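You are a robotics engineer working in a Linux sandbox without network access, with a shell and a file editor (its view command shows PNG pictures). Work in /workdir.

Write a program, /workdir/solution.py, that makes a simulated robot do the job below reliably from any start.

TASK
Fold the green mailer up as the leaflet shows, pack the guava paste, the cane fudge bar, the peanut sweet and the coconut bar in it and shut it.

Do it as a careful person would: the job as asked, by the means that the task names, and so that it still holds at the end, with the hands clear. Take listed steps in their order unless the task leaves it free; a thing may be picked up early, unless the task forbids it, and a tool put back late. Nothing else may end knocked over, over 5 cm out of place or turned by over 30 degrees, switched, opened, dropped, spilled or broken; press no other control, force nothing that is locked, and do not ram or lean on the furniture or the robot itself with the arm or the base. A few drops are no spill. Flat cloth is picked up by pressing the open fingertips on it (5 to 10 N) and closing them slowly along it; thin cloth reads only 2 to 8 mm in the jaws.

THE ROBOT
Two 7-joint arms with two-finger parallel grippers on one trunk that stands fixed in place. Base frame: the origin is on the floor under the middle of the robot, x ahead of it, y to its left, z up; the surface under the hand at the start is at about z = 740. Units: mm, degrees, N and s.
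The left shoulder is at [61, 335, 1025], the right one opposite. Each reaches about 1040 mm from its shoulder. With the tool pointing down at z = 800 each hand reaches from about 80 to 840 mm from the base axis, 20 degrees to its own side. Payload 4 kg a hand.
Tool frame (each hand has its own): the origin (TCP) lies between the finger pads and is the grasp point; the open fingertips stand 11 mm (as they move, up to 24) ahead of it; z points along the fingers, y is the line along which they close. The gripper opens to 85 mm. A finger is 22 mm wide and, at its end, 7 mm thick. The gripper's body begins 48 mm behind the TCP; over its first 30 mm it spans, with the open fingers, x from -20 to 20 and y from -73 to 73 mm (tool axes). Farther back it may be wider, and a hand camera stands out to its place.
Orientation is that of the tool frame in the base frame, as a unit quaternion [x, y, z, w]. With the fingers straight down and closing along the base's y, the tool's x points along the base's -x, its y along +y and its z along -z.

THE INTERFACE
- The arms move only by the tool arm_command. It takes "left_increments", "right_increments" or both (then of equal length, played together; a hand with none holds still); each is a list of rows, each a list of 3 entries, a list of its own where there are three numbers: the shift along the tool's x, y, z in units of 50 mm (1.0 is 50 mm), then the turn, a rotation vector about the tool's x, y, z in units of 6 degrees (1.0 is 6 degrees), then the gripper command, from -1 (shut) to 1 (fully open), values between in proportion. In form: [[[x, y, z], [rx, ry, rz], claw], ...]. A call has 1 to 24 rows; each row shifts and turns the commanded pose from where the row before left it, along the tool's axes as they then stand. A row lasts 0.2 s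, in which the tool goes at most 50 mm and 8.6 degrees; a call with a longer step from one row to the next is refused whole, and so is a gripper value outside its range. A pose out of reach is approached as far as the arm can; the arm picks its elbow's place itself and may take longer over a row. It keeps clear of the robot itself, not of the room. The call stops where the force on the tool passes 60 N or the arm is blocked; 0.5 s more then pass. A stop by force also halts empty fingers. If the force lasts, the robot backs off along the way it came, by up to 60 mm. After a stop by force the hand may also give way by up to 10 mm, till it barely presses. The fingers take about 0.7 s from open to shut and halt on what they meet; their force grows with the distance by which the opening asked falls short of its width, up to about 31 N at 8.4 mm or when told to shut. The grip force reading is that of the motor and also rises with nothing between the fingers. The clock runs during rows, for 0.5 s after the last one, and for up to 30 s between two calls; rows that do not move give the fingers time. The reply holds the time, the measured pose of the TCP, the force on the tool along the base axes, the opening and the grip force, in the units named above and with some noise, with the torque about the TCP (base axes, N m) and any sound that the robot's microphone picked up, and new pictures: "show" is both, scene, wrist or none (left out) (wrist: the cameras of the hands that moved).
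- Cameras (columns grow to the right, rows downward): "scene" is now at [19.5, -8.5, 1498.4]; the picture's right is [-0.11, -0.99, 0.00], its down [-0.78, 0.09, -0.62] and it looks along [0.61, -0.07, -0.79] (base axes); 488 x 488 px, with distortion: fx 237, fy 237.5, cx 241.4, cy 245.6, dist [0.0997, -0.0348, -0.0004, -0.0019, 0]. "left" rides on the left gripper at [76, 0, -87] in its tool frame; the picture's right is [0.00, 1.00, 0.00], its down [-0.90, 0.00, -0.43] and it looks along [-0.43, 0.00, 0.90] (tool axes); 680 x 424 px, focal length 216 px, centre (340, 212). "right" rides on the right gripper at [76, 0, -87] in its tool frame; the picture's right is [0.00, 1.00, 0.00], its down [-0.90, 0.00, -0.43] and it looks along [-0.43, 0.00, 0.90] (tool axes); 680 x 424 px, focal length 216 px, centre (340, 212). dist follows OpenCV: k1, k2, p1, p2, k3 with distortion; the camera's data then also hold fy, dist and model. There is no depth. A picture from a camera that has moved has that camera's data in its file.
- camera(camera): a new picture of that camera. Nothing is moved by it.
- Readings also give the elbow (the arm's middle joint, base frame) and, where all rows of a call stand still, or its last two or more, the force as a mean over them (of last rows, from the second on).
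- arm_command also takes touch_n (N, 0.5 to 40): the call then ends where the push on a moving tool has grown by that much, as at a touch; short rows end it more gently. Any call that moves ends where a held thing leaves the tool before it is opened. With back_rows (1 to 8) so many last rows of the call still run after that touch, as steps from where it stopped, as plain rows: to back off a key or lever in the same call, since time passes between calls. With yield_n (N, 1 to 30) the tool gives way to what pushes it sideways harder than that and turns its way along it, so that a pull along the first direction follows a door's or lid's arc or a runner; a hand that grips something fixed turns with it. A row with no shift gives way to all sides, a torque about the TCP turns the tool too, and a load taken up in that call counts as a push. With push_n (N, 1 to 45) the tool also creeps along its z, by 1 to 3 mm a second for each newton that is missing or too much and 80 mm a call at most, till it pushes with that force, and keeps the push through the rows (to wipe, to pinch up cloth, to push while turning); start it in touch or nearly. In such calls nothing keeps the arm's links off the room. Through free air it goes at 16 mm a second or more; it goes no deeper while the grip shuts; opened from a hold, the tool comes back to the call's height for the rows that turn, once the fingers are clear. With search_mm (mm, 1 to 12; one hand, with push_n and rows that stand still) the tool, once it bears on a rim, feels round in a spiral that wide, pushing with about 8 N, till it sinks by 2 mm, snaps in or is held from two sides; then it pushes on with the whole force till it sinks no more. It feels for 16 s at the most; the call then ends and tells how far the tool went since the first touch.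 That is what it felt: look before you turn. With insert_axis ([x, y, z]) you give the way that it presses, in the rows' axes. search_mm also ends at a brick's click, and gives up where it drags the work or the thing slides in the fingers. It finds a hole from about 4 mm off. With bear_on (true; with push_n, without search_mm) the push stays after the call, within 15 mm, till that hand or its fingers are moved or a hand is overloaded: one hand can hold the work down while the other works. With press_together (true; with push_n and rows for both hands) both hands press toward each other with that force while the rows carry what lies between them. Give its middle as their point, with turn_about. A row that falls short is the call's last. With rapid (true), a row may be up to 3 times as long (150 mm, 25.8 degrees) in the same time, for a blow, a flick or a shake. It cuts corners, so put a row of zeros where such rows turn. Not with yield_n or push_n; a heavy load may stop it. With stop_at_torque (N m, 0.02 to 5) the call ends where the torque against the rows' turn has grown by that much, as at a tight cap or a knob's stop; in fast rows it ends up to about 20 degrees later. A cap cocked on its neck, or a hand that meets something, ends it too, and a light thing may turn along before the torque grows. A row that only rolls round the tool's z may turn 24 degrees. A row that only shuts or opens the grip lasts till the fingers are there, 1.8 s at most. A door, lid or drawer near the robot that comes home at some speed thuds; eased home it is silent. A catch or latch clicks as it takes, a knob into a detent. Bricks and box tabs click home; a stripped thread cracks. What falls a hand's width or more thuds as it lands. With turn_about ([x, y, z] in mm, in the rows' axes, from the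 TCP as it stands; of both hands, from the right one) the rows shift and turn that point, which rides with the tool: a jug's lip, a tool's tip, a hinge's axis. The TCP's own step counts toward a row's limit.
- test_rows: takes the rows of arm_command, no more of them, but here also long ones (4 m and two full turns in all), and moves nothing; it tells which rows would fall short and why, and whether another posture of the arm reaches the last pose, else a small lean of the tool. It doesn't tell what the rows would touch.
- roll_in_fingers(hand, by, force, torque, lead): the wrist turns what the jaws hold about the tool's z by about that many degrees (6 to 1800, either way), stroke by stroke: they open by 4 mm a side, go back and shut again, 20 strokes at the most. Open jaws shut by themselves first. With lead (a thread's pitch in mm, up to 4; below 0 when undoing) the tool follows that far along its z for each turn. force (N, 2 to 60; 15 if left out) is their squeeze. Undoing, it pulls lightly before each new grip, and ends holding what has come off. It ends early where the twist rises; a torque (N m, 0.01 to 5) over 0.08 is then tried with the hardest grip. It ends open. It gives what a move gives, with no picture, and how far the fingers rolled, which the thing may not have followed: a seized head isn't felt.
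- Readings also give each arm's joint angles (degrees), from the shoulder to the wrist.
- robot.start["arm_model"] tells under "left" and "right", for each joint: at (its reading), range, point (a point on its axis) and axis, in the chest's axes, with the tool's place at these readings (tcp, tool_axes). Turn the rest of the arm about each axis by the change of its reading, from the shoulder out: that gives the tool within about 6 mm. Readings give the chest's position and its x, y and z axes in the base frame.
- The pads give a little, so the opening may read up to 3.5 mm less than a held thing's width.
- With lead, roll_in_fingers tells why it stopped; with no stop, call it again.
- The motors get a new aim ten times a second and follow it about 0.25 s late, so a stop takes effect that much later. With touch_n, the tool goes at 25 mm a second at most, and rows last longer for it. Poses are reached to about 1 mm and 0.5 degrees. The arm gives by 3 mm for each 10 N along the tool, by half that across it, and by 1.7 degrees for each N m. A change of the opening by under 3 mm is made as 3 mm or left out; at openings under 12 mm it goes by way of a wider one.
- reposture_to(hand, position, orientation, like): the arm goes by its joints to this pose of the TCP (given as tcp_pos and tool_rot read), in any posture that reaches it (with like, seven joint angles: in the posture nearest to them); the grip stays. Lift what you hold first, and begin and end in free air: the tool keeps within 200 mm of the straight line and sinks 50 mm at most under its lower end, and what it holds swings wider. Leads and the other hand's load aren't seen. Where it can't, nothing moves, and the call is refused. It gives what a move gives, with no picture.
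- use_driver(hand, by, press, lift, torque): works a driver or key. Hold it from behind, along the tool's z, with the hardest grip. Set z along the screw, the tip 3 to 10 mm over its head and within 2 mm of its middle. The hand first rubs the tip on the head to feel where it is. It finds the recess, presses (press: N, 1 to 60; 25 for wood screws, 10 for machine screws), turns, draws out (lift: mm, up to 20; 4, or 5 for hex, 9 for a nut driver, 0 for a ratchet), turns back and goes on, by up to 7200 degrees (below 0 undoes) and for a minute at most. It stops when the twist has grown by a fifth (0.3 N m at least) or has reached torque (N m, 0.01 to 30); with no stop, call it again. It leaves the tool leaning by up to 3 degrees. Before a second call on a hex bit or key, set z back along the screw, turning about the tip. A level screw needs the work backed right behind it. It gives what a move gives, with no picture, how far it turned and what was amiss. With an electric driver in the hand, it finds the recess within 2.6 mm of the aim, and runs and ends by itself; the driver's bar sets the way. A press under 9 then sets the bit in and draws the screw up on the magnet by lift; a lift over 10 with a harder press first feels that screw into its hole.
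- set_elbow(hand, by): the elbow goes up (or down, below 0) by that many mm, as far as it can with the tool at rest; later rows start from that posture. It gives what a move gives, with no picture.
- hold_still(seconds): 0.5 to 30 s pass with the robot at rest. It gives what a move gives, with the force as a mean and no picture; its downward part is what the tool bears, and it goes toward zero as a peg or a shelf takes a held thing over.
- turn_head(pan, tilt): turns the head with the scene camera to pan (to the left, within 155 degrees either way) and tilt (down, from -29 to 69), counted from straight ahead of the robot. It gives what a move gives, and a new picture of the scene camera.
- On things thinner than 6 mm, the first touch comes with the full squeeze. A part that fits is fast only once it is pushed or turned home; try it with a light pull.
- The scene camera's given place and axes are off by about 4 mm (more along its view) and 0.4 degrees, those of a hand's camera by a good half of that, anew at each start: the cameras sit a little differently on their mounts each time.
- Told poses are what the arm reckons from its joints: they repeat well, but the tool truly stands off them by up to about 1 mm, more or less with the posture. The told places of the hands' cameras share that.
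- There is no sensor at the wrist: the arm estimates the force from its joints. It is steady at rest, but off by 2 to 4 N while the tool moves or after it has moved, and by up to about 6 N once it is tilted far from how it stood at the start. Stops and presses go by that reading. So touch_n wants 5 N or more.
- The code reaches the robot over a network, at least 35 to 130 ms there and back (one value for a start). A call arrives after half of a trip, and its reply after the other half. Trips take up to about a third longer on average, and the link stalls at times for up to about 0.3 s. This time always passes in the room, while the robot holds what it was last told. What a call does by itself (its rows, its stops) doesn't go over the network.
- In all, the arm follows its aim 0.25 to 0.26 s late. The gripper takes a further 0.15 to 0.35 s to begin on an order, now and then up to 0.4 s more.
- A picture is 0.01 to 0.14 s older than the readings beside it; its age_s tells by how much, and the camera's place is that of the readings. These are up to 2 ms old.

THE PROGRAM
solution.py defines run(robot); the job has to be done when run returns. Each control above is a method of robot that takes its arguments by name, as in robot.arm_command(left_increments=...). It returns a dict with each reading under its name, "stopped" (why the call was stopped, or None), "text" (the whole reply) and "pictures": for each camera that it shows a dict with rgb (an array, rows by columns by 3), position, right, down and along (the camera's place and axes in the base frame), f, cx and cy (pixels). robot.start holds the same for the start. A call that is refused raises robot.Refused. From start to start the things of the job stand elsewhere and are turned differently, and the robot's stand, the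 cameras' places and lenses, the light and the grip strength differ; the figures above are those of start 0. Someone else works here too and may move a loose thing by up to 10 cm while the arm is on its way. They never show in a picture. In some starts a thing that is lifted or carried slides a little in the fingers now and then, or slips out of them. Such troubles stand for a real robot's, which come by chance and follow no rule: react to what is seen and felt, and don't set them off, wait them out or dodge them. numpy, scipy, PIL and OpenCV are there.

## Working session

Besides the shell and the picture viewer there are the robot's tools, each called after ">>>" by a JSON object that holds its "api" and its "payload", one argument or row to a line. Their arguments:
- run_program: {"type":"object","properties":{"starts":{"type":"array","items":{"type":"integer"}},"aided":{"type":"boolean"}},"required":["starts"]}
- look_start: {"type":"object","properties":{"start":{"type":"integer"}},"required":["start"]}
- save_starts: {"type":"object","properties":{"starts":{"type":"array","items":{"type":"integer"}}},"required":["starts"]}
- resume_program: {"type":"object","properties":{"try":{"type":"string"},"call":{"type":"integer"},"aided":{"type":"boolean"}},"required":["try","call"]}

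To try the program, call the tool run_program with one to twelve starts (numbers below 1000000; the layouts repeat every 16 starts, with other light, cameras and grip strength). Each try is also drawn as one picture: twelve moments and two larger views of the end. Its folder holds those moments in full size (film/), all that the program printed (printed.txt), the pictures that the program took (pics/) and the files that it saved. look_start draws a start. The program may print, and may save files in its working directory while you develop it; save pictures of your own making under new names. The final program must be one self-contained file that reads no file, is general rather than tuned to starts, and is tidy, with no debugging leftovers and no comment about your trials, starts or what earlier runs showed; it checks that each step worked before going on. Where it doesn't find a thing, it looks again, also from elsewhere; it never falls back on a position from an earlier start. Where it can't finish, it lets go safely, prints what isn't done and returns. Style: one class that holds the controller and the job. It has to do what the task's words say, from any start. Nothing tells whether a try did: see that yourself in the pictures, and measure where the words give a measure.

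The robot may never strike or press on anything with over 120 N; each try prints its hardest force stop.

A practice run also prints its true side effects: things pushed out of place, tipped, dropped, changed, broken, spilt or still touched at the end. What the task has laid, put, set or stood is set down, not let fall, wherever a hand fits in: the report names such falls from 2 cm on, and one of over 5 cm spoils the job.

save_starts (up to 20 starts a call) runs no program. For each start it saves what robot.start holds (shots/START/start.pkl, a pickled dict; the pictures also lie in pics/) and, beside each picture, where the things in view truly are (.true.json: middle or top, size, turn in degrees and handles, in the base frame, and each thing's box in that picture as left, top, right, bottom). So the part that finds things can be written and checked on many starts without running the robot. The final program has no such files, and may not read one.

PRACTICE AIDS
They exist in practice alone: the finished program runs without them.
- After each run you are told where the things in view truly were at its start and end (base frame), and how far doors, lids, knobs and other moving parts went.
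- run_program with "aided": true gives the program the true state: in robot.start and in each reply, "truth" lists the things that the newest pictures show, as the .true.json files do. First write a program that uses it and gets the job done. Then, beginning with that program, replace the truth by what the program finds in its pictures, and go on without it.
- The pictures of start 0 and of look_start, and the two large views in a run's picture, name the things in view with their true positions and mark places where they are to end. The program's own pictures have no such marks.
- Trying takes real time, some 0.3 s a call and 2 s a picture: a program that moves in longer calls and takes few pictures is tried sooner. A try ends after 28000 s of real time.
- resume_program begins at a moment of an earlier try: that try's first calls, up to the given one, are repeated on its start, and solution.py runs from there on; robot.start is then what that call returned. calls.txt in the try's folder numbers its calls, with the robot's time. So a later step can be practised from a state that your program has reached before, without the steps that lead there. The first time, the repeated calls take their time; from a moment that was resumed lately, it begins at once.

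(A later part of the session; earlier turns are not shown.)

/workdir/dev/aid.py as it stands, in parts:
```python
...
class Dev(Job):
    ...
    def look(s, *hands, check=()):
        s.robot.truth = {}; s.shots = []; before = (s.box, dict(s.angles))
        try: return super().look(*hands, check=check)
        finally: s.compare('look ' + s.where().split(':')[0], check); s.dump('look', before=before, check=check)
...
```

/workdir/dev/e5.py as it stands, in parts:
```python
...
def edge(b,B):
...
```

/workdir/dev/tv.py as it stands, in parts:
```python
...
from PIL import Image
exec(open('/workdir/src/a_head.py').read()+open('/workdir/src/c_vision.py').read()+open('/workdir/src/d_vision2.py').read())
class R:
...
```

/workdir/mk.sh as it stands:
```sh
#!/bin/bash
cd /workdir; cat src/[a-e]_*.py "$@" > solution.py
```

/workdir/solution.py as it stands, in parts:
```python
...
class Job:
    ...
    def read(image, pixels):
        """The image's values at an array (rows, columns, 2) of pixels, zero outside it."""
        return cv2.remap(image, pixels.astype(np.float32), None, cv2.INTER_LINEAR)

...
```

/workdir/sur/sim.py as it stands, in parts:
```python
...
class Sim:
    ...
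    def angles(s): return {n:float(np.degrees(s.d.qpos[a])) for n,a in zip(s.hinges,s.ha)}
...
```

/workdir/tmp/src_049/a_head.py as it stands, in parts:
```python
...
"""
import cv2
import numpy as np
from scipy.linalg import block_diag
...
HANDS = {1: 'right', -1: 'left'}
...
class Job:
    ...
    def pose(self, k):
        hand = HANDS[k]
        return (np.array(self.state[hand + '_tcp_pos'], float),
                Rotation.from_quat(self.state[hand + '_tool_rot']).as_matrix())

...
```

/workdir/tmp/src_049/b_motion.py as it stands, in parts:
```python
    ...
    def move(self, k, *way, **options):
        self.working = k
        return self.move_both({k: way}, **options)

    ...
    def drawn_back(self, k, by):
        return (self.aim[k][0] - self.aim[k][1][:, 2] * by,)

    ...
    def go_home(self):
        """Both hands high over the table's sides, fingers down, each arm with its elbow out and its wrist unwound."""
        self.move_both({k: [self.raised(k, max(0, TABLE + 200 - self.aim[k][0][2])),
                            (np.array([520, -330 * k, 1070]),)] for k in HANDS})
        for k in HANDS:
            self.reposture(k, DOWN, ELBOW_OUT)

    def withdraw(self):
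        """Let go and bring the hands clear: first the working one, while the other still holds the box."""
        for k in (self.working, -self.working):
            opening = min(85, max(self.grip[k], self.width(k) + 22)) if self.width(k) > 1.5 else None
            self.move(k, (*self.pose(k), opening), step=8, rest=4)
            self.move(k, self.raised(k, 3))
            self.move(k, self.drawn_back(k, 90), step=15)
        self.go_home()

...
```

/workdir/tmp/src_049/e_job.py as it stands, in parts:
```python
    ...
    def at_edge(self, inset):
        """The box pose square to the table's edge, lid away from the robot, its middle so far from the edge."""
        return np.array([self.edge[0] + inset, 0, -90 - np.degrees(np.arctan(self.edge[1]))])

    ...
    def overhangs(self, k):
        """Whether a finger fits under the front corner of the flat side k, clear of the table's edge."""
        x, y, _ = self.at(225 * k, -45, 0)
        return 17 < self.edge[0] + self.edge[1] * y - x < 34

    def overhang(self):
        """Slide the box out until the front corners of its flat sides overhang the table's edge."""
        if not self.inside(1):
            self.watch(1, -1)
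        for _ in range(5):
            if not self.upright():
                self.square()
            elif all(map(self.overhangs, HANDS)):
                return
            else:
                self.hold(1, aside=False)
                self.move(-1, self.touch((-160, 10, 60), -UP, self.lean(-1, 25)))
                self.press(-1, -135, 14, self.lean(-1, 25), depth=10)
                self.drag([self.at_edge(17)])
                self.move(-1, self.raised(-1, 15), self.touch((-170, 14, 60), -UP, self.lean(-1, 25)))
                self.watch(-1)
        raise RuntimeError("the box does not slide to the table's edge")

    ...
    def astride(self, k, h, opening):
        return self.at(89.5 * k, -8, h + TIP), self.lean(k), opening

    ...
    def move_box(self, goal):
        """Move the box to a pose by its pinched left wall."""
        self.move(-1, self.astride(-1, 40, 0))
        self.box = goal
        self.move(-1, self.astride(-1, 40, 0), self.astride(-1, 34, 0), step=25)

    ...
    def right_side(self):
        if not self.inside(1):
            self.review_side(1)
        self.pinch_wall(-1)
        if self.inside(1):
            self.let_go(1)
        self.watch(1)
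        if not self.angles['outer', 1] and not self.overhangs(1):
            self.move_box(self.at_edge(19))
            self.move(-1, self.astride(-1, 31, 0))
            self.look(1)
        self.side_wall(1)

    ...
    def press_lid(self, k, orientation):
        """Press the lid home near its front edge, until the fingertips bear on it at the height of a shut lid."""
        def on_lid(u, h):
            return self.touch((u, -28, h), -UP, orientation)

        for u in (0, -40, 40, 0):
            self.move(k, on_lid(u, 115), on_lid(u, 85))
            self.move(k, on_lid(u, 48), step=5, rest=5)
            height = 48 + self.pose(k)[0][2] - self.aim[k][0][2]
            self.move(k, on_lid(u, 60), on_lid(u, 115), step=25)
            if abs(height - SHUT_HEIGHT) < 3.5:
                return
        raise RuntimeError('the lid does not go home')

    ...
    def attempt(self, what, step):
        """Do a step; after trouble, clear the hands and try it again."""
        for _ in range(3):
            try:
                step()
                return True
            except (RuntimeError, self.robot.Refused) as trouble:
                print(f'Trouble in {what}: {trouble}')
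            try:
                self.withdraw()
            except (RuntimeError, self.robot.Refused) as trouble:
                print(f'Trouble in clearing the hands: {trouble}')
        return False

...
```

```bash
cd /workdir; python3 - <<'E'
import re
def sub(f,a,b):
    s=open(f).read(); assert s.count(a)==1,(f,a,s.count(a)); open(f,'w').write(s.replace(a,b))
J='src/e_job.py'
sub(J,"return 17 < self.edge[0] + self.edge[1] * y - x < 34","return 20 < self.edge[0] + self.edge[1] * y - x < 34")
sub(J,'"""Slide the box out until the front corners of its flat sides overhang the table\'s edge."""','"""Slide the box out until the front corner of its flat left side overhangs the table\'s edge."""')
sub(J,"elif all(map(self.overhangs, HANDS)):","elif self.overhangs(-1):")
sub(J,"""        if not self.angles['outer', 1] and not self.overhangs(1):
            self.move_box(self.at_edge(19))
            self.move(-1, self.astride(-1, 31, 0))
            self.look(1)
""","""        for _ in range(3):
            if self.angles['outer', 1] or self.overhangs(1):
                break
            self.move_box(self.at_edge(17))
            self.move(-1, self.astride(-1, 31, 0))
            self.look(1)
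""")
sub(J,"""        for u in (0, -40, 40, 0):
            self.move(k, on_lid(u, 115), on_lid(u, 85))
            self.move(k, on_lid(u, 48), step=5, rest=5)
            height = 48 + self.pose(k)[0][2] - self.aim[k][0][2]
""","""        for u, depth in ((0, 48), (-40, 43), (40, 43), (0, 38)):  # the deeper the aim, the harder the press
            self.move(k, on_lid(u, 115), on_lid(u, 85))
            self.move(k, on_lid(u, depth), step=5, rest=5)
            height = depth + self.pose(k)[0][2] - self.aim[k][0][2]
""")
B='src/b_motion.py'
sub(B,"""            self.move(k, self.drawn_back(k, 90), step=15)
        self.go_home()""","""            with suppress(RuntimeError):  # as far as the arm can
                self.move(k, self.drawn_back(k, 90), step=15)
        self.go_home()""")
sub('src/a_head.py','import cv2\n','from contextlib import suppress\n\nimport cv2\n')
E
./mk.sh; diff tmp/solution_049.py solution.py; python3 -c "import solution"; ./mk.sh dev/aid.py
```

```text
5a6,7
> from contextlib import suppress
> 
218c220,221
<             self.move(k, self.drawn_back(k, 90), step=15)
---
>             with suppress(RuntimeError):  # as far as the arm can
>                 self.move(k, self.drawn_back(k, 90), step=15)
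1085c1088
<         return 17 < self.edge[0] + self.edge[1] * y - x < 34
---
>         return 20 < self.edge[0] + self.edge[1] * y - x < 34
1088c1091
<         """Slide the box out until the front corners of its flat sides overhang the table's edge."""
---
>         """Slide the box out until the front corner of its flat left side overhangs the table's edge."""
1094c1097
<             elif all(map(self.overhangs, HANDS)):
---
>             elif self.overhangs(-1):
1227,1228c1230,1233
<         if not self.angles['outer', 1] and not self.overhangs(1):
<             self.move_box(self.at_edge(19))
---
>         for _ in range(3):
>             if self.angles['outer', 1] or self.overhangs(1):
>                 break
>             self.move_box(self.at_edge(17))
1348c1353
<         for u in (0, -40, 40, 0):
---
>         for u, depth in ((0, 48), (-40, 43), (40, 43), (0, 38)):  # the deeper the aim, the harder the press
1350,1351c1355,1356
<             self.move(k, on_lid(u, 48), step=5, rest=5)
<             height = 48 + self.pose(k)[0][2] - self.aim[k][0][2]
---
>             self.move(k, on_lid(u, depth), step=5, rest=5)
>             height = depth + self.pose(k)[0][2] - self.aim[k][0][2]
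```

```bash
cd /workdir; python3 - <<'E'
def sub(f,a,b):
    s=open(f).read(); assert s.count(a)==1,(f,a,s.count(a)); open(f,'w').write(s.replace(a,b))
sub('src/e_job.py',"""        for _ in range(3):
            if self.angles['outer', 1] or self.overhangs(1):
                break
            self.move_box""","""        if not self.angles['outer', 1] and not self.overhangs(1):
            self.move_box""")
E
./mk.sh; diff tmp/solution_049.py solution.py | wc -l; ./mk.sh dev/aid.py; python3 -c "import ast;ast.parse(open('solution.py').read())"
```

```text
34
```

>>> {"api": "run_program", "payload": {
  "starts": [148,161,167,168,169,170,171,172,173,174,175,176],
  "aided": true
}}

```text
start 148: the program ran to its end; ended at 632 s after 348 calls; force stops 0; side effects: none; picture: runs/052_start148/film.png
truly, at the start (base frame, mm): green mailer middle [541.0, -27.0, 741.0], turned -94.0 degrees; guava paste middle [527.0, 384.0, 750.0], turned -169.0 degrees; green mailer inside top [545.0, -27.0, 743.0], turned -94.0 degrees; cane fudge bar middle [697.0, 335.0, 750.0], turned 157.0 degrees; peanut sweet middle [769.0, -223.0, 749.0], turned -179.0 degrees; coconut bar middle [585.0, -348.0, 749.0], turned 168.0 degrees; green mailer right wall top middle [530.0, -182.0, 741.0], turned to 0.0 degrees (shut 90.0, open 0.0); green mailer right inner wall middle [528.0, -213.0, 741.0], turned to 0.0 degrees (shut 90.0, open 0.0); green mailer right outer wall middle [532.0, -149.0, 741.0], turned to -0.0 degrees (shut 90.0, open 0.0); green mailer right front ear middle [452.0, -135.0, 741.0], turned to -0.0 degrees (shut 90.0, open 0.0); green mailer right back ear middle [615.0, -146.0, 741.0], turned to 0.0 degrees (shut 90.0, open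 0.0); green mailer left inner wall middle [553.0, 159.0, 741.0], turned to 0.0 degrees (shut 90.0, open 0.0); green mailer left wall top middle [551.0, 127.0, 741.0], turned to 0.0 degrees (shut 90.0, open 0.0); green mailer left outer wall middle [549.0, 95.0, 741.0], turned to -0.0 degrees (shut 90.0, open 0.0); green mailer left front ear middle [467.0, 92.0, 741.0], turned to -0.0 degrees (shut 90.0, open 0.0); green mailer front wall middle [458.0, -22.0, 741.0], turned to 0.0 degrees (shut 90.0, open 0.0)
truly, at the end (base frame, mm): green mailer left wall top middle [589.0, 90.0, 799.0], turned to 91.8 degrees (shut 90.0, open 0.0); green mailer right wall top middle [597.0, -90.0, 799.0], turned to 93.6 degrees (shut 90.0, open 0.0); green mailer left outer wall middle [589.0, 93.0, 771.0], turned to 89.5 degrees (shut 90.0, open 0.0); green mailer right outer wall middle [597.0, -94.0, 771.0], turned to 89.5 degrees (shut 90.0, open 0.0); green mailer left lid wing middle [590.0, 82.0, 776.0], turned to 88.9 degrees (shut 90.0, open 0.0); green mailer right lid wing middle [597.0, -82.0, 776.0], turned to 88.9 degrees (shut 90.0, open 0.0); green mailer left inner wall middle [589.0, 86.0, 771.0], turned to 87.5 degrees (shut 90.0, open 0.0); green mailer right inner wall middle [597.0, -86.0, 771.0], turned to 85.7 degrees (shut 90.0, open 0.0); green mailer lid middle [594.0, 0.0, 797.0], turned to 91.5 degrees (shut 90.0, open 0.0); green mailer back wall middle [646.0, 2.0, 771.0], turned to 91.0 degrees (shut 90.0, open 0.0); green mailer front wall middle [539.0, -2.0, 770.0], turned to 89.3 degrees (shut 90.0, open 0.0); green mailer tuck flap middle [542.0, -2.0, 769.0], turned to 88.0 degrees (shut 90.0, open 0.0); clothes brush middle [560.0, -620.0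, 755.0], turned -82.0 degrees
truly, parts that move: green mailer right wall top turns from 90 (shut) to 0 (open) degrees: 0 at the start, 0 to 98.9 on the way, 93.6 at the end; green mailer right inner wall turns from 90 (shut) to 0 (open) degrees: 0 at the start, 0 to 107.6 on the way, 85.7 at the end; green mailer right outer wall turns from 90 (shut) to 0 (open) degrees: -0 at the start, -0 to 90.4 on the way, 89.5 at the end; green mailer right front ear turns from 90 (shut) to 0 (open) degrees: -0 at the start, -27.9 to 168.3 on the way, 89.5 at the end; green mailer right back ear turns from 90 (shut) to 0 (open) degrees: 0 at the start, -26 to 170.1 on the way, 89.5 at the end; green mailer left inner wall turns from 90 (shut) to 0 (open) degrees: 0 at the start, 0 to 108.6 on the way, 87.5 at the end; green mailer left wall top turns from 90 (shut) to 0 (open) degrees: 0 at the start, 0 to 95.8 on the way, 91.8 at the end; green mailer left outer wall turns from 90 (shut) to 0 (open) degrees: -0 at the start, -0 to 90.5 on the way, 89.5 at the end
The mailer is folded, packed and shut.

start 161: the program ran to its end; ended at 709 s after 395 calls; force stops 0; side effects: none; picture: runs/052_start161/film.png
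truly, at the start (base frame, mm): green mailer middle [523.0, 14.0, 741.0], turned -86.0 degrees; guava paste middle [560.0, 278.0, 750.0], turned 100.0 degrees; green mailer inside top [527.0, 14.0, 743.0], turned -86.0 degrees; cane fudge bar middle [724.0, 351.0, 750.0], turned 107.0 degrees; peanut sweet middle [515.0, -383.0, 749.0], turned 11.0 degrees; coconut bar middle [612.0, -312.0, 749.0], turned -70.0 degrees; green mailer left inner wall middle [509.0, 200.0, 741.0], turned to 0.0 degrees (shut 90.0, open 0.0); green mailer left wall top middle [511.0, 168.0, 741.0], turned to 0.0 degrees (shut 90.0, open 0.0); green mailer left outer wall middle [514.0, 136.0, 741.0], turned to -0.0 degrees (shut 90.0, open 0.0); green mailer left front ear middle [433.0, 121.0, 741.0], turned to -0.0 degrees (shut 90.0, open 0.0); green mailer left back ear middle [596.0, 133.0, 741.0], turned to 0.0 degrees (shut 90.0, open 0.0); green mailer right front ear middle [450.0, -106.0, 741.0], turned to -0.0 degrees (shut 90.0, open 0.0); green mailer left lid wing middle [680.0, 129.0, 741.0], turned to 0.0 degrees (shut 90.0, open 0.0); green mailer right inner wall middle [537.0, -172.0, 741.0], turned to 0.0 degrees (shut 90.0, open 0.0); green mailer right wall top middle [535.0, -141.0, 741.0], turned to 0.0 degrees (shut 90.0, open 0.0); green mailer front wall middle [440.0, 8.0, 741.0], turned to 0.0 degrees (shut 90.0, open 0.0)
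truly, at the end (base frame, mm): green mailer right wall top middle [595.0, -92.0, 799.0], turned to 93.8 degrees (shut 90.0, open 0.0); green mailer left wall top middle [590.0, 89.0, 799.0], turned to 91.3 degrees (shut 90.0, open 0.0); green mailer right outer wall middle [595.0, -95.0, 771.0], turned to 89.5 degrees (shut 90.0, open 0.0); green mailer left outer wall middle [590.0, 92.0, 771.0], turned to 89.5 degrees (shut 90.0, open 0.0); green mailer right lid wing middle [596.0, -84.0, 776.0], turned to 88.9 degrees (shut 90.0, open 0.0); green mailer left lid wing middle [591.0, 81.0, 776.0], turned to 88.9 degrees (shut 90.0, open 0.0); green mailer left inner wall middle [590.0, 85.0, 771.0], turned to 88.0 degrees (shut 90.0, open 0.0); green mailer right inner wall middle [595.0, -88.0, 771.0], turned to 85.5 degrees (shut 90.0, open 0.0); green mailer lid middle [593.0, -1.0, 797.0], turned to 91.5 degrees (shut 90.0, open 0.0); green mailer back wall middle [646.0, 0.0, 771.0], turned to 91.0 degrees (shut 90.0, open 0.0); green mailer front wall middle [538.0, -3.0, 770.0], turned to 89.3 degrees (shut 90.0, open 0.0); green mailer tuck flap middle [541.0, -3.0, 769.0], turned to 88.0 degrees (shut 90.0, open 0.0); clothes brush middle [560.0, -620.0, 755.0], turned -82.0 degrees
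truly, parts that move: green mailer left inner wall turns from 90 (shut) to 0 (open) degrees: 0 at the start, 0 to 108.2 on the way, 88 at the end; green mailer left wall top turns from 90 (shut) to 0 (open) degrees: 0 at the start, 0 to 97.3 on the way, 91.3 at the end; green mailer left outer wall turns from 90 (shut) to 0 (open) degrees: -0 at the start, -0 to 90.6 on the way, 89.5 at the end; green mailer left front ear turns from 90 (shut) to 0 (open) degrees: -0 at the start, -23.6 to 171 on the way, 89.5 at the end; green mailer left back ear turns from 90 (shut) to 0 (open) degrees: 0 at the start, -27.9 to 169 on the way, 89.5 at the end; green mailer right front ear turns from 90 (shut) to 0 (open) degrees: -0 at the start, -23.6 to 171.9 on the way, 89.5 at the end; green mailer left lid wing turns from 90 (shut) to 0 (open) degrees: 0 at the start, -0.5 to 92.3 on the way, 88.9 at the end; green mailer right inner wall turns from 90 (shut) to 0 (open) degrees: 0 at the start, 0 to 107 on the way, 85.5 at the end
The mailer is folded, packed and shut.

start 167: the program ran to its end; ended at 666 s after 380 calls; force stops 0; side effects: none; picture: runs/052_start167/film.png
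truly, at the start (base frame, mm): green mailer middle [572.0, -114.0, 741.0], turned -75.0 degrees; guava paste middle [535.0, 185.0, 750.0], turned -59.0 degrees; green mailer inside top [576.0, -113.0, 743.0], turned -75.0 degrees; cane fudge bar middle [714.0, 202.0, 750.0], turned 14.0 degrees; peanut sweet middle [520.0, -349.0, 749.0], turned -44.0 degrees; coconut bar middle [773.0, -356.0, 749.0], turned -69.0 degrees; green mailer left inner wall middle [523.0, 66.0, 741.0], turned to 0.0 degrees (shut 90.0, open 0.0); green mailer left wall top middle [531.0, 35.0, 741.0], turned to 0.0 degrees (shut 90.0, open 0.0); green mailer left outer wall middle [540.0, 4.0, 741.0], turned to -0.0 degrees (shut 90.0, open 0.0); green mailer left back ear middle [621.0, 17.0, 741.0], turned to 0.0 degrees (shut 90.0, open 0.0); green mailer left front ear middle [463.0, -26.0, 741.0], turned to -0.0 degrees (shut 90.0, open 0.0); green mailer left lid wing middle [704.0, 29.0, 741.0], turned to 0.0 degrees (shut 90.0, open 0.0); green mailer right front ear middle [523.0, -245.0, 741.0], turned to -0.0 degrees (shut 90.0, open 0.0); green mailer back wall middle [652.0, -92.0, 741.0], turned to -0.0 degrees (shut 90.0, open 0.0); green mailer front wall middle [492.0, -136.0, 741.0], turned to 0.0 degrees (shut 90.0, open 0.0); green mailer right outer wall middle [604.0, -232.0, 741.0], turned to -0.0 degrees (shut 90.0, open 0.0)
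truly, at the end (base frame, mm): green mailer left wall top middle [587.0, 88.0, 799.0], turned to 92.7 degrees (shut 90.0, open 0.0); green mailer right wall top middle [595.0, -92.0, 800.0], turned to 88.7 degrees (shut 90.0, open 0.0); green mailer left outer wall middle [587.0, 92.0, 771.0], turned to 89.5 degrees (shut 90.0, open 0.0); green mailer right outer wall middle [596.0, -95.0, 771.0], turned to 89.5 degrees (shut 90.0, open 0.0); green mailer left lid wing middle [588.0, 81.0, 776.0], turned to 88.9 degrees (shut 90.0, open 0.0); green mailer right lid wing middle [596.0, -84.0, 776.0], turned to 88.9 degrees (shut 90.0, open 0.0); green mailer left inner wall middle [587.0, 85.0, 771.0], turned to 86.6 degrees (shut 90.0, open 0.0); green mailer right inner wall middle [595.0, -88.0, 771.0], turned to 90.6 degrees (shut 90.0, open 0.0); green mailer lid middle [592.0, -2.0, 797.0], turned to 91.5 degrees (shut 90.0, open 0.0); green mailer back wall middle [645.0, 1.0, 771.0], turned to 91.0 degrees (shut 90.0, open 0.0); green mailer front wall middle [537.0, -4.0, 770.0], turned to 89.3 degrees (shut 90.0, open 0.0); green mailer tuck flap middle [540.0, -4.0, 769.0], turned to 88.0 degrees (shut 90.0, open 0.0); leaflet middle [956.0, -212.0, 873.0], turned -93.0 degrees
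truly, parts that move: green mailer left inner wall turns from 90 (shut) to 0 (open) degrees: 0 at the start, 0 to 108.8 on the way, 86.6 at the end; green mailer left wall top turns from 90 (shut) to 0 (open) degrees: 0 at the start, 0 to 96.1 on the way, 92.7 at the end; green mailer left outer wall turns from 90 (shut) to 0 (open) degrees: -0 at the start, -0 to 90.6 on the way, 89.5 at the end; green mailer left back ear turns from 90 (shut) to 0 (open) degrees: 0 at the start, -26.4 to 169.8 on the way, 89.5 at the end; green mailer left front ear turns from 90 (shut) to 0 (open) degrees: -0 at the start, -26.5 to 171.2 on the way, 89.5 at the end; green mailer left lid wing turns from 90 (shut) to 0 (open) degrees: 0 at the start, -0.6 to 91.3 on the way, 88.9 at the end; green mailer right front ear turns from 90 (shut) to 0 (open) degrees: -0 at the start, -26.5 to 171.2 on the way, 89.5 at the end; green mailer back wall turns from 90 (shut) to 0 (open) degrees: -0 at the start, -0.4 to 145.8 on the way, 91 at the end
The mailer is folded, packed and shut.

start 168: the program ran to its end; ended at 755 s after 451 calls; force stops 0; side effects: none; picture: runs/052_start168/film.png
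truly, at the start (base frame, mm): green mailer middle [578.0, -11.0, 741.0], turned -53.0 degrees; guava paste middle [803.0, 299.0, 750.0], turned -64.0 degrees; green mailer inside top [582.0, -8.0, 743.0], turned -53.0 degrees; cane fudge bar middle [596.0, 225.0, 750.0], turned 68.0 degrees; peanut sweet middle [599.0, -327.0, 749.0], turned 136.0 degrees; coconut bar middle [471.0, -269.0, 749.0], turned -103.0 degrees; green mailer right front ear middle [581.0, -151.0, 741.0], turned to -0.0 degrees (shut 90.0, open 0.0); green mailer front wall middle [512.0, -60.0, 741.0], turned to 0.0 degrees (shut 90.0, open 0.0); green mailer left inner wall middle [467.0, 139.0, 741.0], turned to 0.0 degrees (shut 90.0, open 0.0); green mailer right outer wall middle [652.0, -109.0, 741.0], turned to -0.0 degrees (shut 90.0, open 0.0); green mailer right wall top middle [671.0, -135.0, 741.0], turned to 0.0 degrees (shut 90.0, open 0.0); green mailer left wall top middle [486.0, 113.0, 741.0], turned to 0.0 degrees (shut 90.0, open 0.0); green mailer right inner wall middle [690.0, -160.0, 741.0], turned to 0.0 degrees (shut 90.0, open 0.0); green mailer left outer wall middle [505.0, 87.0, 741.0], turned to -0.0 degrees (shut 90.0, open 0.0); green mailer left front ear middle [445.0, 32.0, 741.0], turned to -0.0 degrees (shut 90.0, open 0.0); green mailer left back ear middle [576.0, 129.0, 741.0], turned to 0.0 degrees (shut 90.0, open 0.0)
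truly, at the end (base frame, mm): green mailer right wall top middle [598.0, -89.0, 799.0], turned to 93.3 degrees (shut 90.0, open 0.0); green mailer left wall top middle [587.0, 91.0, 800.0], turned to 87.7 degrees (shut 90.0, open 0.0); green mailer right outer wall middle [598.0, -93.0, 771.0], turned to 89.5 degrees (shut 90.0, open 0.0); green mailer left outer wall middle [587.0, 94.0, 771.0], turned to 89.5 degrees (shut 90.0, open 0.0); green mailer right lid wing middle [599.0, -82.0, 777.0], turned to 88.9 degrees (shut 90.0, open 0.0); green mailer left lid wing middle [589.0, 83.0, 777.0], turned to 88.9 degrees (shut 90.0, open 0.0); green mailer left inner wall middle [587.0, 87.0, 771.0], turned to 91.6 degrees (shut 90.0, open 0.0); green mailer right inner wall middle [598.0, -86.0, 771.0], turned to 85.9 degrees (shut 90.0, open 0.0); green mailer lid middle [594.0, 1.0, 798.0], turned to 91.4 degrees (shut 90.0, open 0.0); green mailer tuck flap middle [541.0, -2.0, 770.0], turned to 88.0 degrees (shut 90.0, open 0.0); green mailer back wall middle [646.0, 4.0, 771.0], turned to 90.5 degrees (shut 90.0, open 0.0); green mailer front wall middle [538.0, -3.0, 770.0], turned to 88.9 degrees (shut 90.0, open 0.0); leaflet middle [961.0, -52.0, 873.0], turned -91.0 degrees
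truly, parts that move: green mailer right front ear turns from 90 (shut) to 0 (open) degrees: -0 at the start, -24.7 to 171.3 on the way, 89.5 at the end; green mailer front wall turns from 90 (shut) to 0 (open) degrees: 0 at the start, -2.9 to 145.2 on the way, 88.9 at the end; green mailer left inner wall turns from 90 (shut) to 0 (open) degrees: 0 at the start, 0 to 108.7 on the way, 91.6 at the end; green mailer right outer wall turns from 90 (shut) to 0 (open) degrees: -0 at the start, -0 to 90.4 on the way, 89.5 at the end; green mailer right wall top turns from 90 (shut) to 0 (open) degrees: 0 at the start, 0 to 98.8 on the way, 93.3 at the end; green mailer left wall top turns from 90 (shut) to 0 (open) degrees: 0 at the start, 0 to 95.2 on the way, 87.7 at the end; green mailer right inner wall turns from 90 (shut) to 0 (open) degrees: 0 at the start, 0 to 109.4 on the way, 85.9 at the end; green mailer left outer wall turns from 90 (shut) to 0 (open) degrees: -0 at the start, -0 to 90.5 on the way, 89.5 at the end
The mailer is folded, packed and shut.

start 169: the program ran to its end; ended at 661 s after 375 calls; force stops 0; side effects: none; picture: runs/052_start169/film.png
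truly, at the start (base frame, mm): green mailer middle [582.0, 45.0, 741.0], turned -85.0 degrees; guava paste middle [639.0, 301.0, 750.0], turned -105.0 degrees; green mailer inside top [586.0, 46.0, 743.0], turned -85.0 degrees; cane fudge bar middle [461.0, 252.0, 750.0], turned 164.0 degrees; peanut sweet middle [744.0, -169.0, 749.0], turned -25.0 degrees; coconut bar middle [766.0, -373.0, 749.0], turned 6.0 degrees; green mailer right inner wall middle [597.0, -141.0, 741.0], turned to 0.0 degrees (shut 90.0, open 0.0); green mailer right front ear middle [509.0, -74.0, 741.0], turned to -0.0 degrees (shut 90.0, open 0.0); green mailer right wall top middle [594.0, -109.0, 741.0], turned to 0.0 degrees (shut 90.0, open 0.0); green mailer right outer wall middle [592.0, -77.0, 741.0], turned to -0.0 degrees (shut 90.0, open 0.0); green mailer left inner wall middle [567.0, 231.0, 741.0], turned to 0.0 degrees (shut 90.0, open 0.0); green mailer right back ear middle [672.0, -62.0, 741.0], turned to 0.0 degrees (shut 90.0, open 0.0); green mailer left front ear middle [491.0, 152.0, 741.0], turned to -0.0 degrees (shut 90.0, open 0.0); green mailer left wall top middle [570.0, 200.0, 741.0], turned to 0.0 degrees (shut 90.0, open 0.0); green mailer left outer wall middle [572.0, 167.0, 741.0], turned to -0.0 degrees (shut 90.0, open 0.0); green mailer front wall middle [499.0, 39.0, 741.0], turned to 0.0 degrees (shut 90.0, open 0.0)
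truly, at the end (base frame, mm): green mailer right wall top middle [598.0, -90.0, 799.0], turned to 93.9 degrees (shut 90.0, open 0.0); green mailer left wall top middle [590.0, 90.0, 800.0], turned to 89.1 degrees (shut 90.0, open 0.0); green mailer right outer wall middle [598.0, -93.0, 771.0], turned to 89.5 degrees (shut 90.0, open 0.0); green mailer left outer wall middle [590.0, 94.0, 771.0], turned to 89.5 degrees (shut 90.0, open 0.0); green mailer right lid wing middle [598.0, -82.0, 776.0], turned to 88.9 degrees (shut 90.0, open 0.0); green mailer left lid wing middle [591.0, 83.0, 776.0], turned to 88.9 degrees (shut 90.0, open 0.0); green mailer left inner wall middle [590.0, 87.0, 771.0], turned to 90.2 degrees (shut 90.0, open 0.0); green mailer right inner wall middle [597.0, -86.0, 771.0], turned to 85.4 degrees (shut 90.0, open 0.0); green mailer lid middle [594.0, 0.0, 797.0], turned to 91.4 degrees (shut 90.0, open 0.0); green mailer back wall middle [647.0, 3.0, 771.0], turned to 91.1 degrees (shut 90.0, open 0.0); green mailer front wall middle [539.0, -2.0, 770.0], turned to 89.3 degrees (shut 90.0, open 0.0); green mailer tuck flap middle [542.0, -2.0, 769.0], turned to 88.1 degrees (shut 90.0, open 0.0); leaflet middle [951.0, -74.0, 873.0], turned -88.0 degrees; clothes brush middle [560.0, -620.0, 755.0], turned -82.0 degrees
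truly, parts that move: green mailer right inner wall turns from 90 (shut) to 0 (open) degrees: 0 at the start, 0 to 109 on the way, 85.4 at the end; green mailer right front ear turns from 90 (shut) to 0 (open) degrees: -0 at the start, -26.7 to 171.9 on the way, 89.5 at the end; green mailer right wall top turns from 90 (shut) to 0 (open) degrees: 0 at the start, 0 to 99 on the way, 93.9 at the end; green mailer right outer wall turns from 90 (shut) to 0 (open) degrees: -0 at the start, -0 to 90.5 on the way, 89.5 at the end; green mailer left inner wall turns from 90 (shut) to 0 (open) degrees: 0 at the start, 0 to 109.6 on the way, 90.2 at the end; green mailer right back ear turns from 90 (shut) to 0 (open) degrees: 0 at the start, -27.9 to 169.2 on the way, 89.5 at the end; green mailer left front ear turns from 90 (shut) to 0 (open) degrees: -0 at the start, -26.7 to 170.2 on the way, 89.5 at the end; green mailer left wall top turns from 90 (shut) to 0 (open) degrees: 0 at the start, 0 to 96.9 on the way, 89.1 at the end
The mailer is folded, packed and shut.

start 170: the program ran to its end; ended at 612 s after 349 calls; force stops 0; side effects: none; picture: runs/052_start170/film.png
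truly, at the start (base frame, mm): green mailer middle [569.0, -45.0, 741.0], turned -87.0 degrees; guava paste middle [524.0, 336.0, 750.0], turned -89.0 degrees; green mailer inside top [573.0, -44.0, 743.0], turned -87.0 degrees; cane fudge bar middle [772.0, 323.0, 750.0], turned -90.0 degrees; peanut sweet middle [505.0, -361.0, 749.0], turned 149.0 degrees; coconut bar middle [772.0, -266.0, 749.0], turned 136.0 degrees; green mailer right front ear middle [494.0, -163.0, 741.0], turned to -0.0 degrees (shut 90.0, open 0.0); green mailer right wall top middle [578.0, -199.0, 741.0], turned to 0.0 degrees (shut 90.0, open 0.0); green mailer right inner wall middle [580.0, -231.0, 741.0], turned to 0.0 degrees (shut 90.0, open 0.0); green mailer right outer wall middle [576.0, -167.0, 741.0], turned to -0.0 degrees (shut 90.0, open 0.0); green mailer front wall middle [487.0, -49.0, 741.0], turned to 0.0 degrees (shut 90.0, open 0.0); green mailer right back ear middle [657.0, -154.0, 741.0], turned to 0.0 degrees (shut 90.0, open 0.0); green mailer left front ear middle [482.0, 64.0, 741.0], turned to -0.0 degrees (shut 90.0, open 0.0); green mailer left inner wall middle [559.0, 142.0, 741.0], turned to 0.0 degrees (shut 90.0, open 0.0); green mailer left wall top middle [561.0, 110.0, 741.0], turned to 0.0 degrees (shut 90.0, open 0.0); green mailer back wall middle [653.0, -40.0, 741.0], turned to -0.0 degrees (shut 90.0, open 0.0)
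truly, at the end (base frame, mm): green mailer right wall top middle [593.0, -90.0, 800.0], turned to 90.2 degrees (shut 90.0, open 0.0); green mailer left wall top middle [590.0, 91.0, 800.0], turned to 88.1 degrees (shut 90.0, open 0.0); green mailer right outer wall middle [594.0, -93.0, 771.0], turned to 89.5 degrees (shut 90.0, open 0.0); green mailer left outer wall middle [590.0, 94.0, 771.0], turned to 89.5 degrees (shut 90.0, open 0.0); green mailer right lid wing middle [594.0, -82.0, 776.0], turned to 88.9 degrees (shut 90.0, open 0.0); green mailer left lid wing middle [591.0, 83.0, 776.0], turned to 88.9 degrees (shut 90.0, open 0.0); green mailer left inner wall middle [590.0, 87.0, 771.0], turned to 91.2 degrees (shut 90.0, open 0.0); green mailer right inner wall middle [593.0, -86.0, 771.0], turned to 89.1 degrees (shut 90.0, open 0.0); green mailer lid middle [592.0, 1.0, 797.0], turned to 91.5 degrees (shut 90.0, open 0.0); green mailer back wall middle [645.0, 2.0, 771.0], turned to 91.1 degrees (shut 90.0, open 0.0); green mailer front wall middle [537.0, 0.0, 770.0], turned to 89.3 degrees (shut 90.0, open 0.0); green mailer tuck flap middle [540.0, 0.0, 769.0], turned to 88.1 degrees (shut 90.0, open 0.0); clothes brush middle [560.0, -620.0, 755.0], turned -82.0 degrees
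truly, parts that move: green mailer right front ear turns from 90 (shut) to 0 (open) degrees: -0 at the start, -27.9 to 170.7 on the way, 89.5 at the end; green mailer right wall top turns from 90 (shut) to 0 (open) degrees: 0 at the start, 0 to 99.2 on the way, 90.2 at the end; green mailer right inner wall turns from 90 (shut) to 0 (open) degrees: 0 at the start, 0 to 107.7 on the way, 89.1 at the end; green mailer right outer wall turns from 90 (shut) to 0 (open) degrees: -0 at the start, -0 to 90.4 on the way, 89.5 at the end; green mailer front wall turns from 90 (shut) to 0 (open) degrees: 0 at the start, -2.7 to 146.5 on the way, 89.3 at the end; green mailer right back ear turns from 90 (shut) to 0 (open) degrees: 0 at the start, -26.2 to 169.2 on the way, 89.5 at the end; green mailer left front ear turns from 90 (shut) to 0 (open) degrees: -0 at the start, -27.9 to 172 on the way, 89.5 at the end; green mailer left inner wall turns from 90 (shut) to 0 (open) degrees: 0 at the start, 0 to 108.6 on the way, 91.2 at the end
The mailer is folded, packed and shut.

start 171: the program ran to its end; ended at 744 s after 420 calls; force stops 0; side effects: none; picture: runs/052_start171/film.png
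truly, at the start (base frame, mm): green mailer middle [570.0, -106.0, 741.0], turned -111.0 degrees; guava paste middle [833.0, 140.0, 750.0], turned -118.0 degrees; green mailer inside top [574.0, -107.0, 743.0], turned -111.0 degrees; cane fudge bar middle [632.0, 192.0, 750.0], turned -99.0 degrees; peanut sweet middle [635.0, -471.0, 749.0], turned -76.0 degrees; coconut bar middle [829.0, -419.0, 749.0], turned 19.0 degrees; green mailer right inner wall middle [503.0, -280.0, 741.0], turned to 0.0 degrees (shut 90.0, open 0.0); green mailer right wall top middle [514.0, -250.0, 741.0], turned to 0.0 degrees (shut 90.0, open 0.0); green mailer right outer wall middle [526.0, -220.0, 741.0], turned to -0.0 degrees (shut 90.0, open 0.0); green mailer right front ear middle [453.0, -182.0, 741.0], turned to -0.0 degrees (shut 90.0, open 0.0); green mailer left front ear middle [535.0, 30.0, 741.0], turned to -0.0 degrees (shut 90.0, open 0.0); green mailer right back ear middle [605.0, -241.0, 741.0], turned to 0.0 degrees (shut 90.0, open 0.0); green mailer front wall middle [493.0, -76.0, 741.0], turned to 0.0 degrees (shut 90.0, open 0.0); green mailer left wall top middle [626.0, 39.0, 741.0], turned to 0.0 degrees (shut 90.0, open 0.0); green mailer left outer wall middle [615.0, 8.0, 741.0], turned to -0.0 degrees (shut 90.0, open 0.0); green mailer left inner wall middle [638.0, 68.0, 741.0], turned to 0.0 degrees (shut 90.0, open 0.0)
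truly, at the end (base frame, mm): green mailer left wall top middle [592.0, 93.0, 800.0], turned to 87.9 degrees (shut 90.0, open 0.0); green mailer right wall top middle [599.0, -88.0, 800.0], turned to 87.2 degrees (shut 90.0, open 0.0); green mailer left outer wall middle [592.0, 96.0, 771.0], turned to 89.5 degrees (shut 90.0, open 0.0); green mailer right outer wall middle [599.0, -91.0, 771.0], turned to 89.5 degrees (shut 90.0, open 0.0); green mailer left lid wing middle [593.0, 85.0, 776.0], turned to 88.9 degrees (shut 90.0, open 0.0); green mailer right lid wing middle [600.0, -80.0, 776.0], turned to 88.9 degrees (shut 90.0, open 0.0); green mailer left inner wall middle [592.0, 89.0, 771.0], turned to 91.4 degrees (shut 90.0, open 0.0); green mailer right inner wall middle [599.0, -84.0, 771.0], turned to 92.1 degrees (shut 90.0, open 0.0); green mailer lid middle [596.0, 2.0, 797.0], turned to 91.5 degrees (shut 90.0, open 0.0); green mailer back wall middle [649.0, 5.0, 771.0], turned to 91.0 degrees (shut 90.0, open 0.0); green mailer front wall middle [541.0, 0.0, 770.0], turned to 89.3 degrees (shut 90.0, open 0.0); green mailer tuck flap middle [544.0, 0.0, 769.0], turned to 88.1 degrees (shut 90.0, open 0.0)
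truly, parts that move: green mailer right inner wall turns from 90 (shut) to 0 (open) degrees: 0 at the start, 0 to 107.3 on the way, 92.1 at the end; green mailer right wall top turns from 90 (shut) to 0 (open) degrees: 0 at the start, 0 to 99.1 on the way, 87.2 at the end; green mailer right outer wall turns from 90 (shut) to 0 (open) degrees: -0 at the start, -0 to 90.4 on the way, 89.5 at the end; green mailer right front ear turns from 90 (shut) to 0 (open) degrees: -0 at the start, -21 to 172 on the way, 89.5 at the end; green mailer left front ear turns from 90 (shut) to 0 (open) degrees: -0 at the start, -21 to 170.5 on the way, 89.5 at the end; green mailer right back ear turns from 90 (shut) to 0 (open) degrees: 0 at the start, -27.9 to 168.8 on the way, 89.5 at the end; green mailer front wall turns from 90 (shut) to 0 (open) degrees: 0 at the start, -3 to 143.8 on the way, 89.3 at the end; green mailer left wall top turns from 90 (shut) to 0 (open) degrees: 0 at the start, 0 to 96.4 on the way, 87.9 at the end
The mailer is folded, packed and shut.

start 172: the program ran to its end; ended at 928 s after 548 calls; force stops 0; side effects: none; picture: runs/052_start172/film.png
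truly, at the start (base frame, mm): green mailer middle [676.0, -17.0, 741.0], turned 64.0 degrees; guava paste middle [493.0, 349.0, 750.0], turned -164.0 degrees; green mailer inside top [672.0, -15.0, 743.0], turned 64.0 degrees; cane fudge bar middle [612.0, 362.0, 750.0], turned -180.0 degrees; peanut sweet middle [726.0, -359.0, 749.0], turned -144.0 degrees; coconut bar middle [580.0, -304.0, 749.0], turned 105.0 degrees; green mailer left inner wall middle [594.0, -185.0, 741.0], turned to 0.0 degrees (shut 90.0, open 0.0); green mailer left wall top middle [608.0, -157.0, 741.0], turned to 0.0 degrees (shut 90.0, open 0.0); green mailer left back ear middle [553.0, -84.0, 741.0], turned to 0.0 degrees (shut 90.0, open 0.0); green mailer left outer wall middle [622.0, -127.0, 741.0], turned to -0.0 degrees (shut 90.0, open 0.0); green mailer left lid wing middle [482.0, -38.0, 741.0], turned to 0.0 degrees (shut 90.0, open 0.0); green mailer right lid wing middle [572.0, 148.0, 741.0], turned to 0.0 degrees (shut 90.0, open 0.0); green mailer tuck flap middle [458.0, 88.0, 741.0], turned to -0.0 degrees (shut 90.0, open 0.0); green mailer left front ear middle [700.0, -155.0, 741.0], turned to -0.0 degrees (shut 90.0, open 0.0); green mailer lid middle [528.0, 54.0, 741.0], turned to -0.0 degrees (shut 90.0, open 0.0); green mailer right back ear middle [652.0, 121.0, 741.0], turned to 0.0 degrees (shut 90.0, open 0.0)
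truly, at the end (base frame, mm): green mailer left wall top middle [587.0, 92.0, 800.0], turned to 84.1 degrees (shut 90.0, open 0.0); green mailer right wall top middle [593.0, -88.0, 799.0], turned to 91.5 degrees (shut 90.0, open 0.0); green mailer right outer wall middle [593.0, -92.0, 771.0], turned to 89.5 degrees (shut 90.0, open 0.0); green mailer left outer wall middle [586.0, 95.0, 771.0], turned to 89.5 degrees (shut 90.0, open 0.0); green mailer left lid wing middle [589.0, 84.0, 777.0], turned to 88.9 degrees (shut 90.0, open 0.0); green mailer right lid wing middle [594.0, -80.0, 777.0], turned to 88.8 degrees (shut 90.0, open 0.0); green mailer left inner wall middle [587.0, 88.0, 772.0], turned to 95.1 degrees (shut 90.0, open 0.0); green mailer right inner wall middle [593.0, -84.0, 771.0], turned to 87.8 degrees (shut 90.0, open 0.0); green mailer right front ear middle [562.0, -89.0, 770.0], turned to 89.5 degrees (shut 90.0, open 0.0); green mailer lid middle [592.0, 2.0, 799.0], turned to 91.5 degrees (shut 90.0, open 0.0); green mailer tuck flap middle [539.0, 0.0, 772.0], turned to 87.8 degrees (shut 90.0, open 0.0); green mailer back wall middle [644.0, 4.0, 771.0], turned to 89.5 degrees (shut 90.0, open 0.0); green mailer front wall middle [535.0, 0.0, 770.0], turned to 88.8 degrees (shut 90.0, open 0.0); clothes brush middle [560.0, -620.0, 755.0], turned -82.0 degrees
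truly, parts that move: green mailer left inner wall turns from 90 (shut) to 0 (open) degrees: 0 at the start, 0 to 109 on the way, 95.1 at the end; green mailer left wall top turns from 90 (shut) to 0 (open) degrees: 0 at the start, 0 to 96.7 on the way, 84.1 at the end; green mailer left back ear turns from 90 (shut) to 0 (open) degrees: 0 at the start, -27.2 to 170 on the way, 89.4 at the end; green mailer left outer wall turns from 90 (shut) to 0 (open) degrees: -0 at the start, -0 to 90.5 on the way, 89.5 at the end; green mailer left lid wing turns from 90 (shut) to 0 (open) degrees: 0 at the start, -0.1 to 92.5 on the way, 88.9 at the end; green mailer right lid wing turns from 90 (shut) to 0 (open) degrees: 0 at the start, 0 to 92.5 on the way, 88.8 at the end; green mailer tuck flap turns from 90 (shut) to 0 (open) degrees: -0 at the start, -0 to 111.3 on the way, 87.8 at the end; green mailer left front ear turns from 90 (shut) to 0 (open) degrees: -0 at the start, -24.8 to 170.9 on the way, 89.5 at the end
Trouble in shutting the lid: the lid does not go home
The mailer is folded, packed and shut.

start 173: the program ran to its end; ended at 642 s after 394 calls; force stops 0; side effects: none; picture: runs/052_start173/film.png
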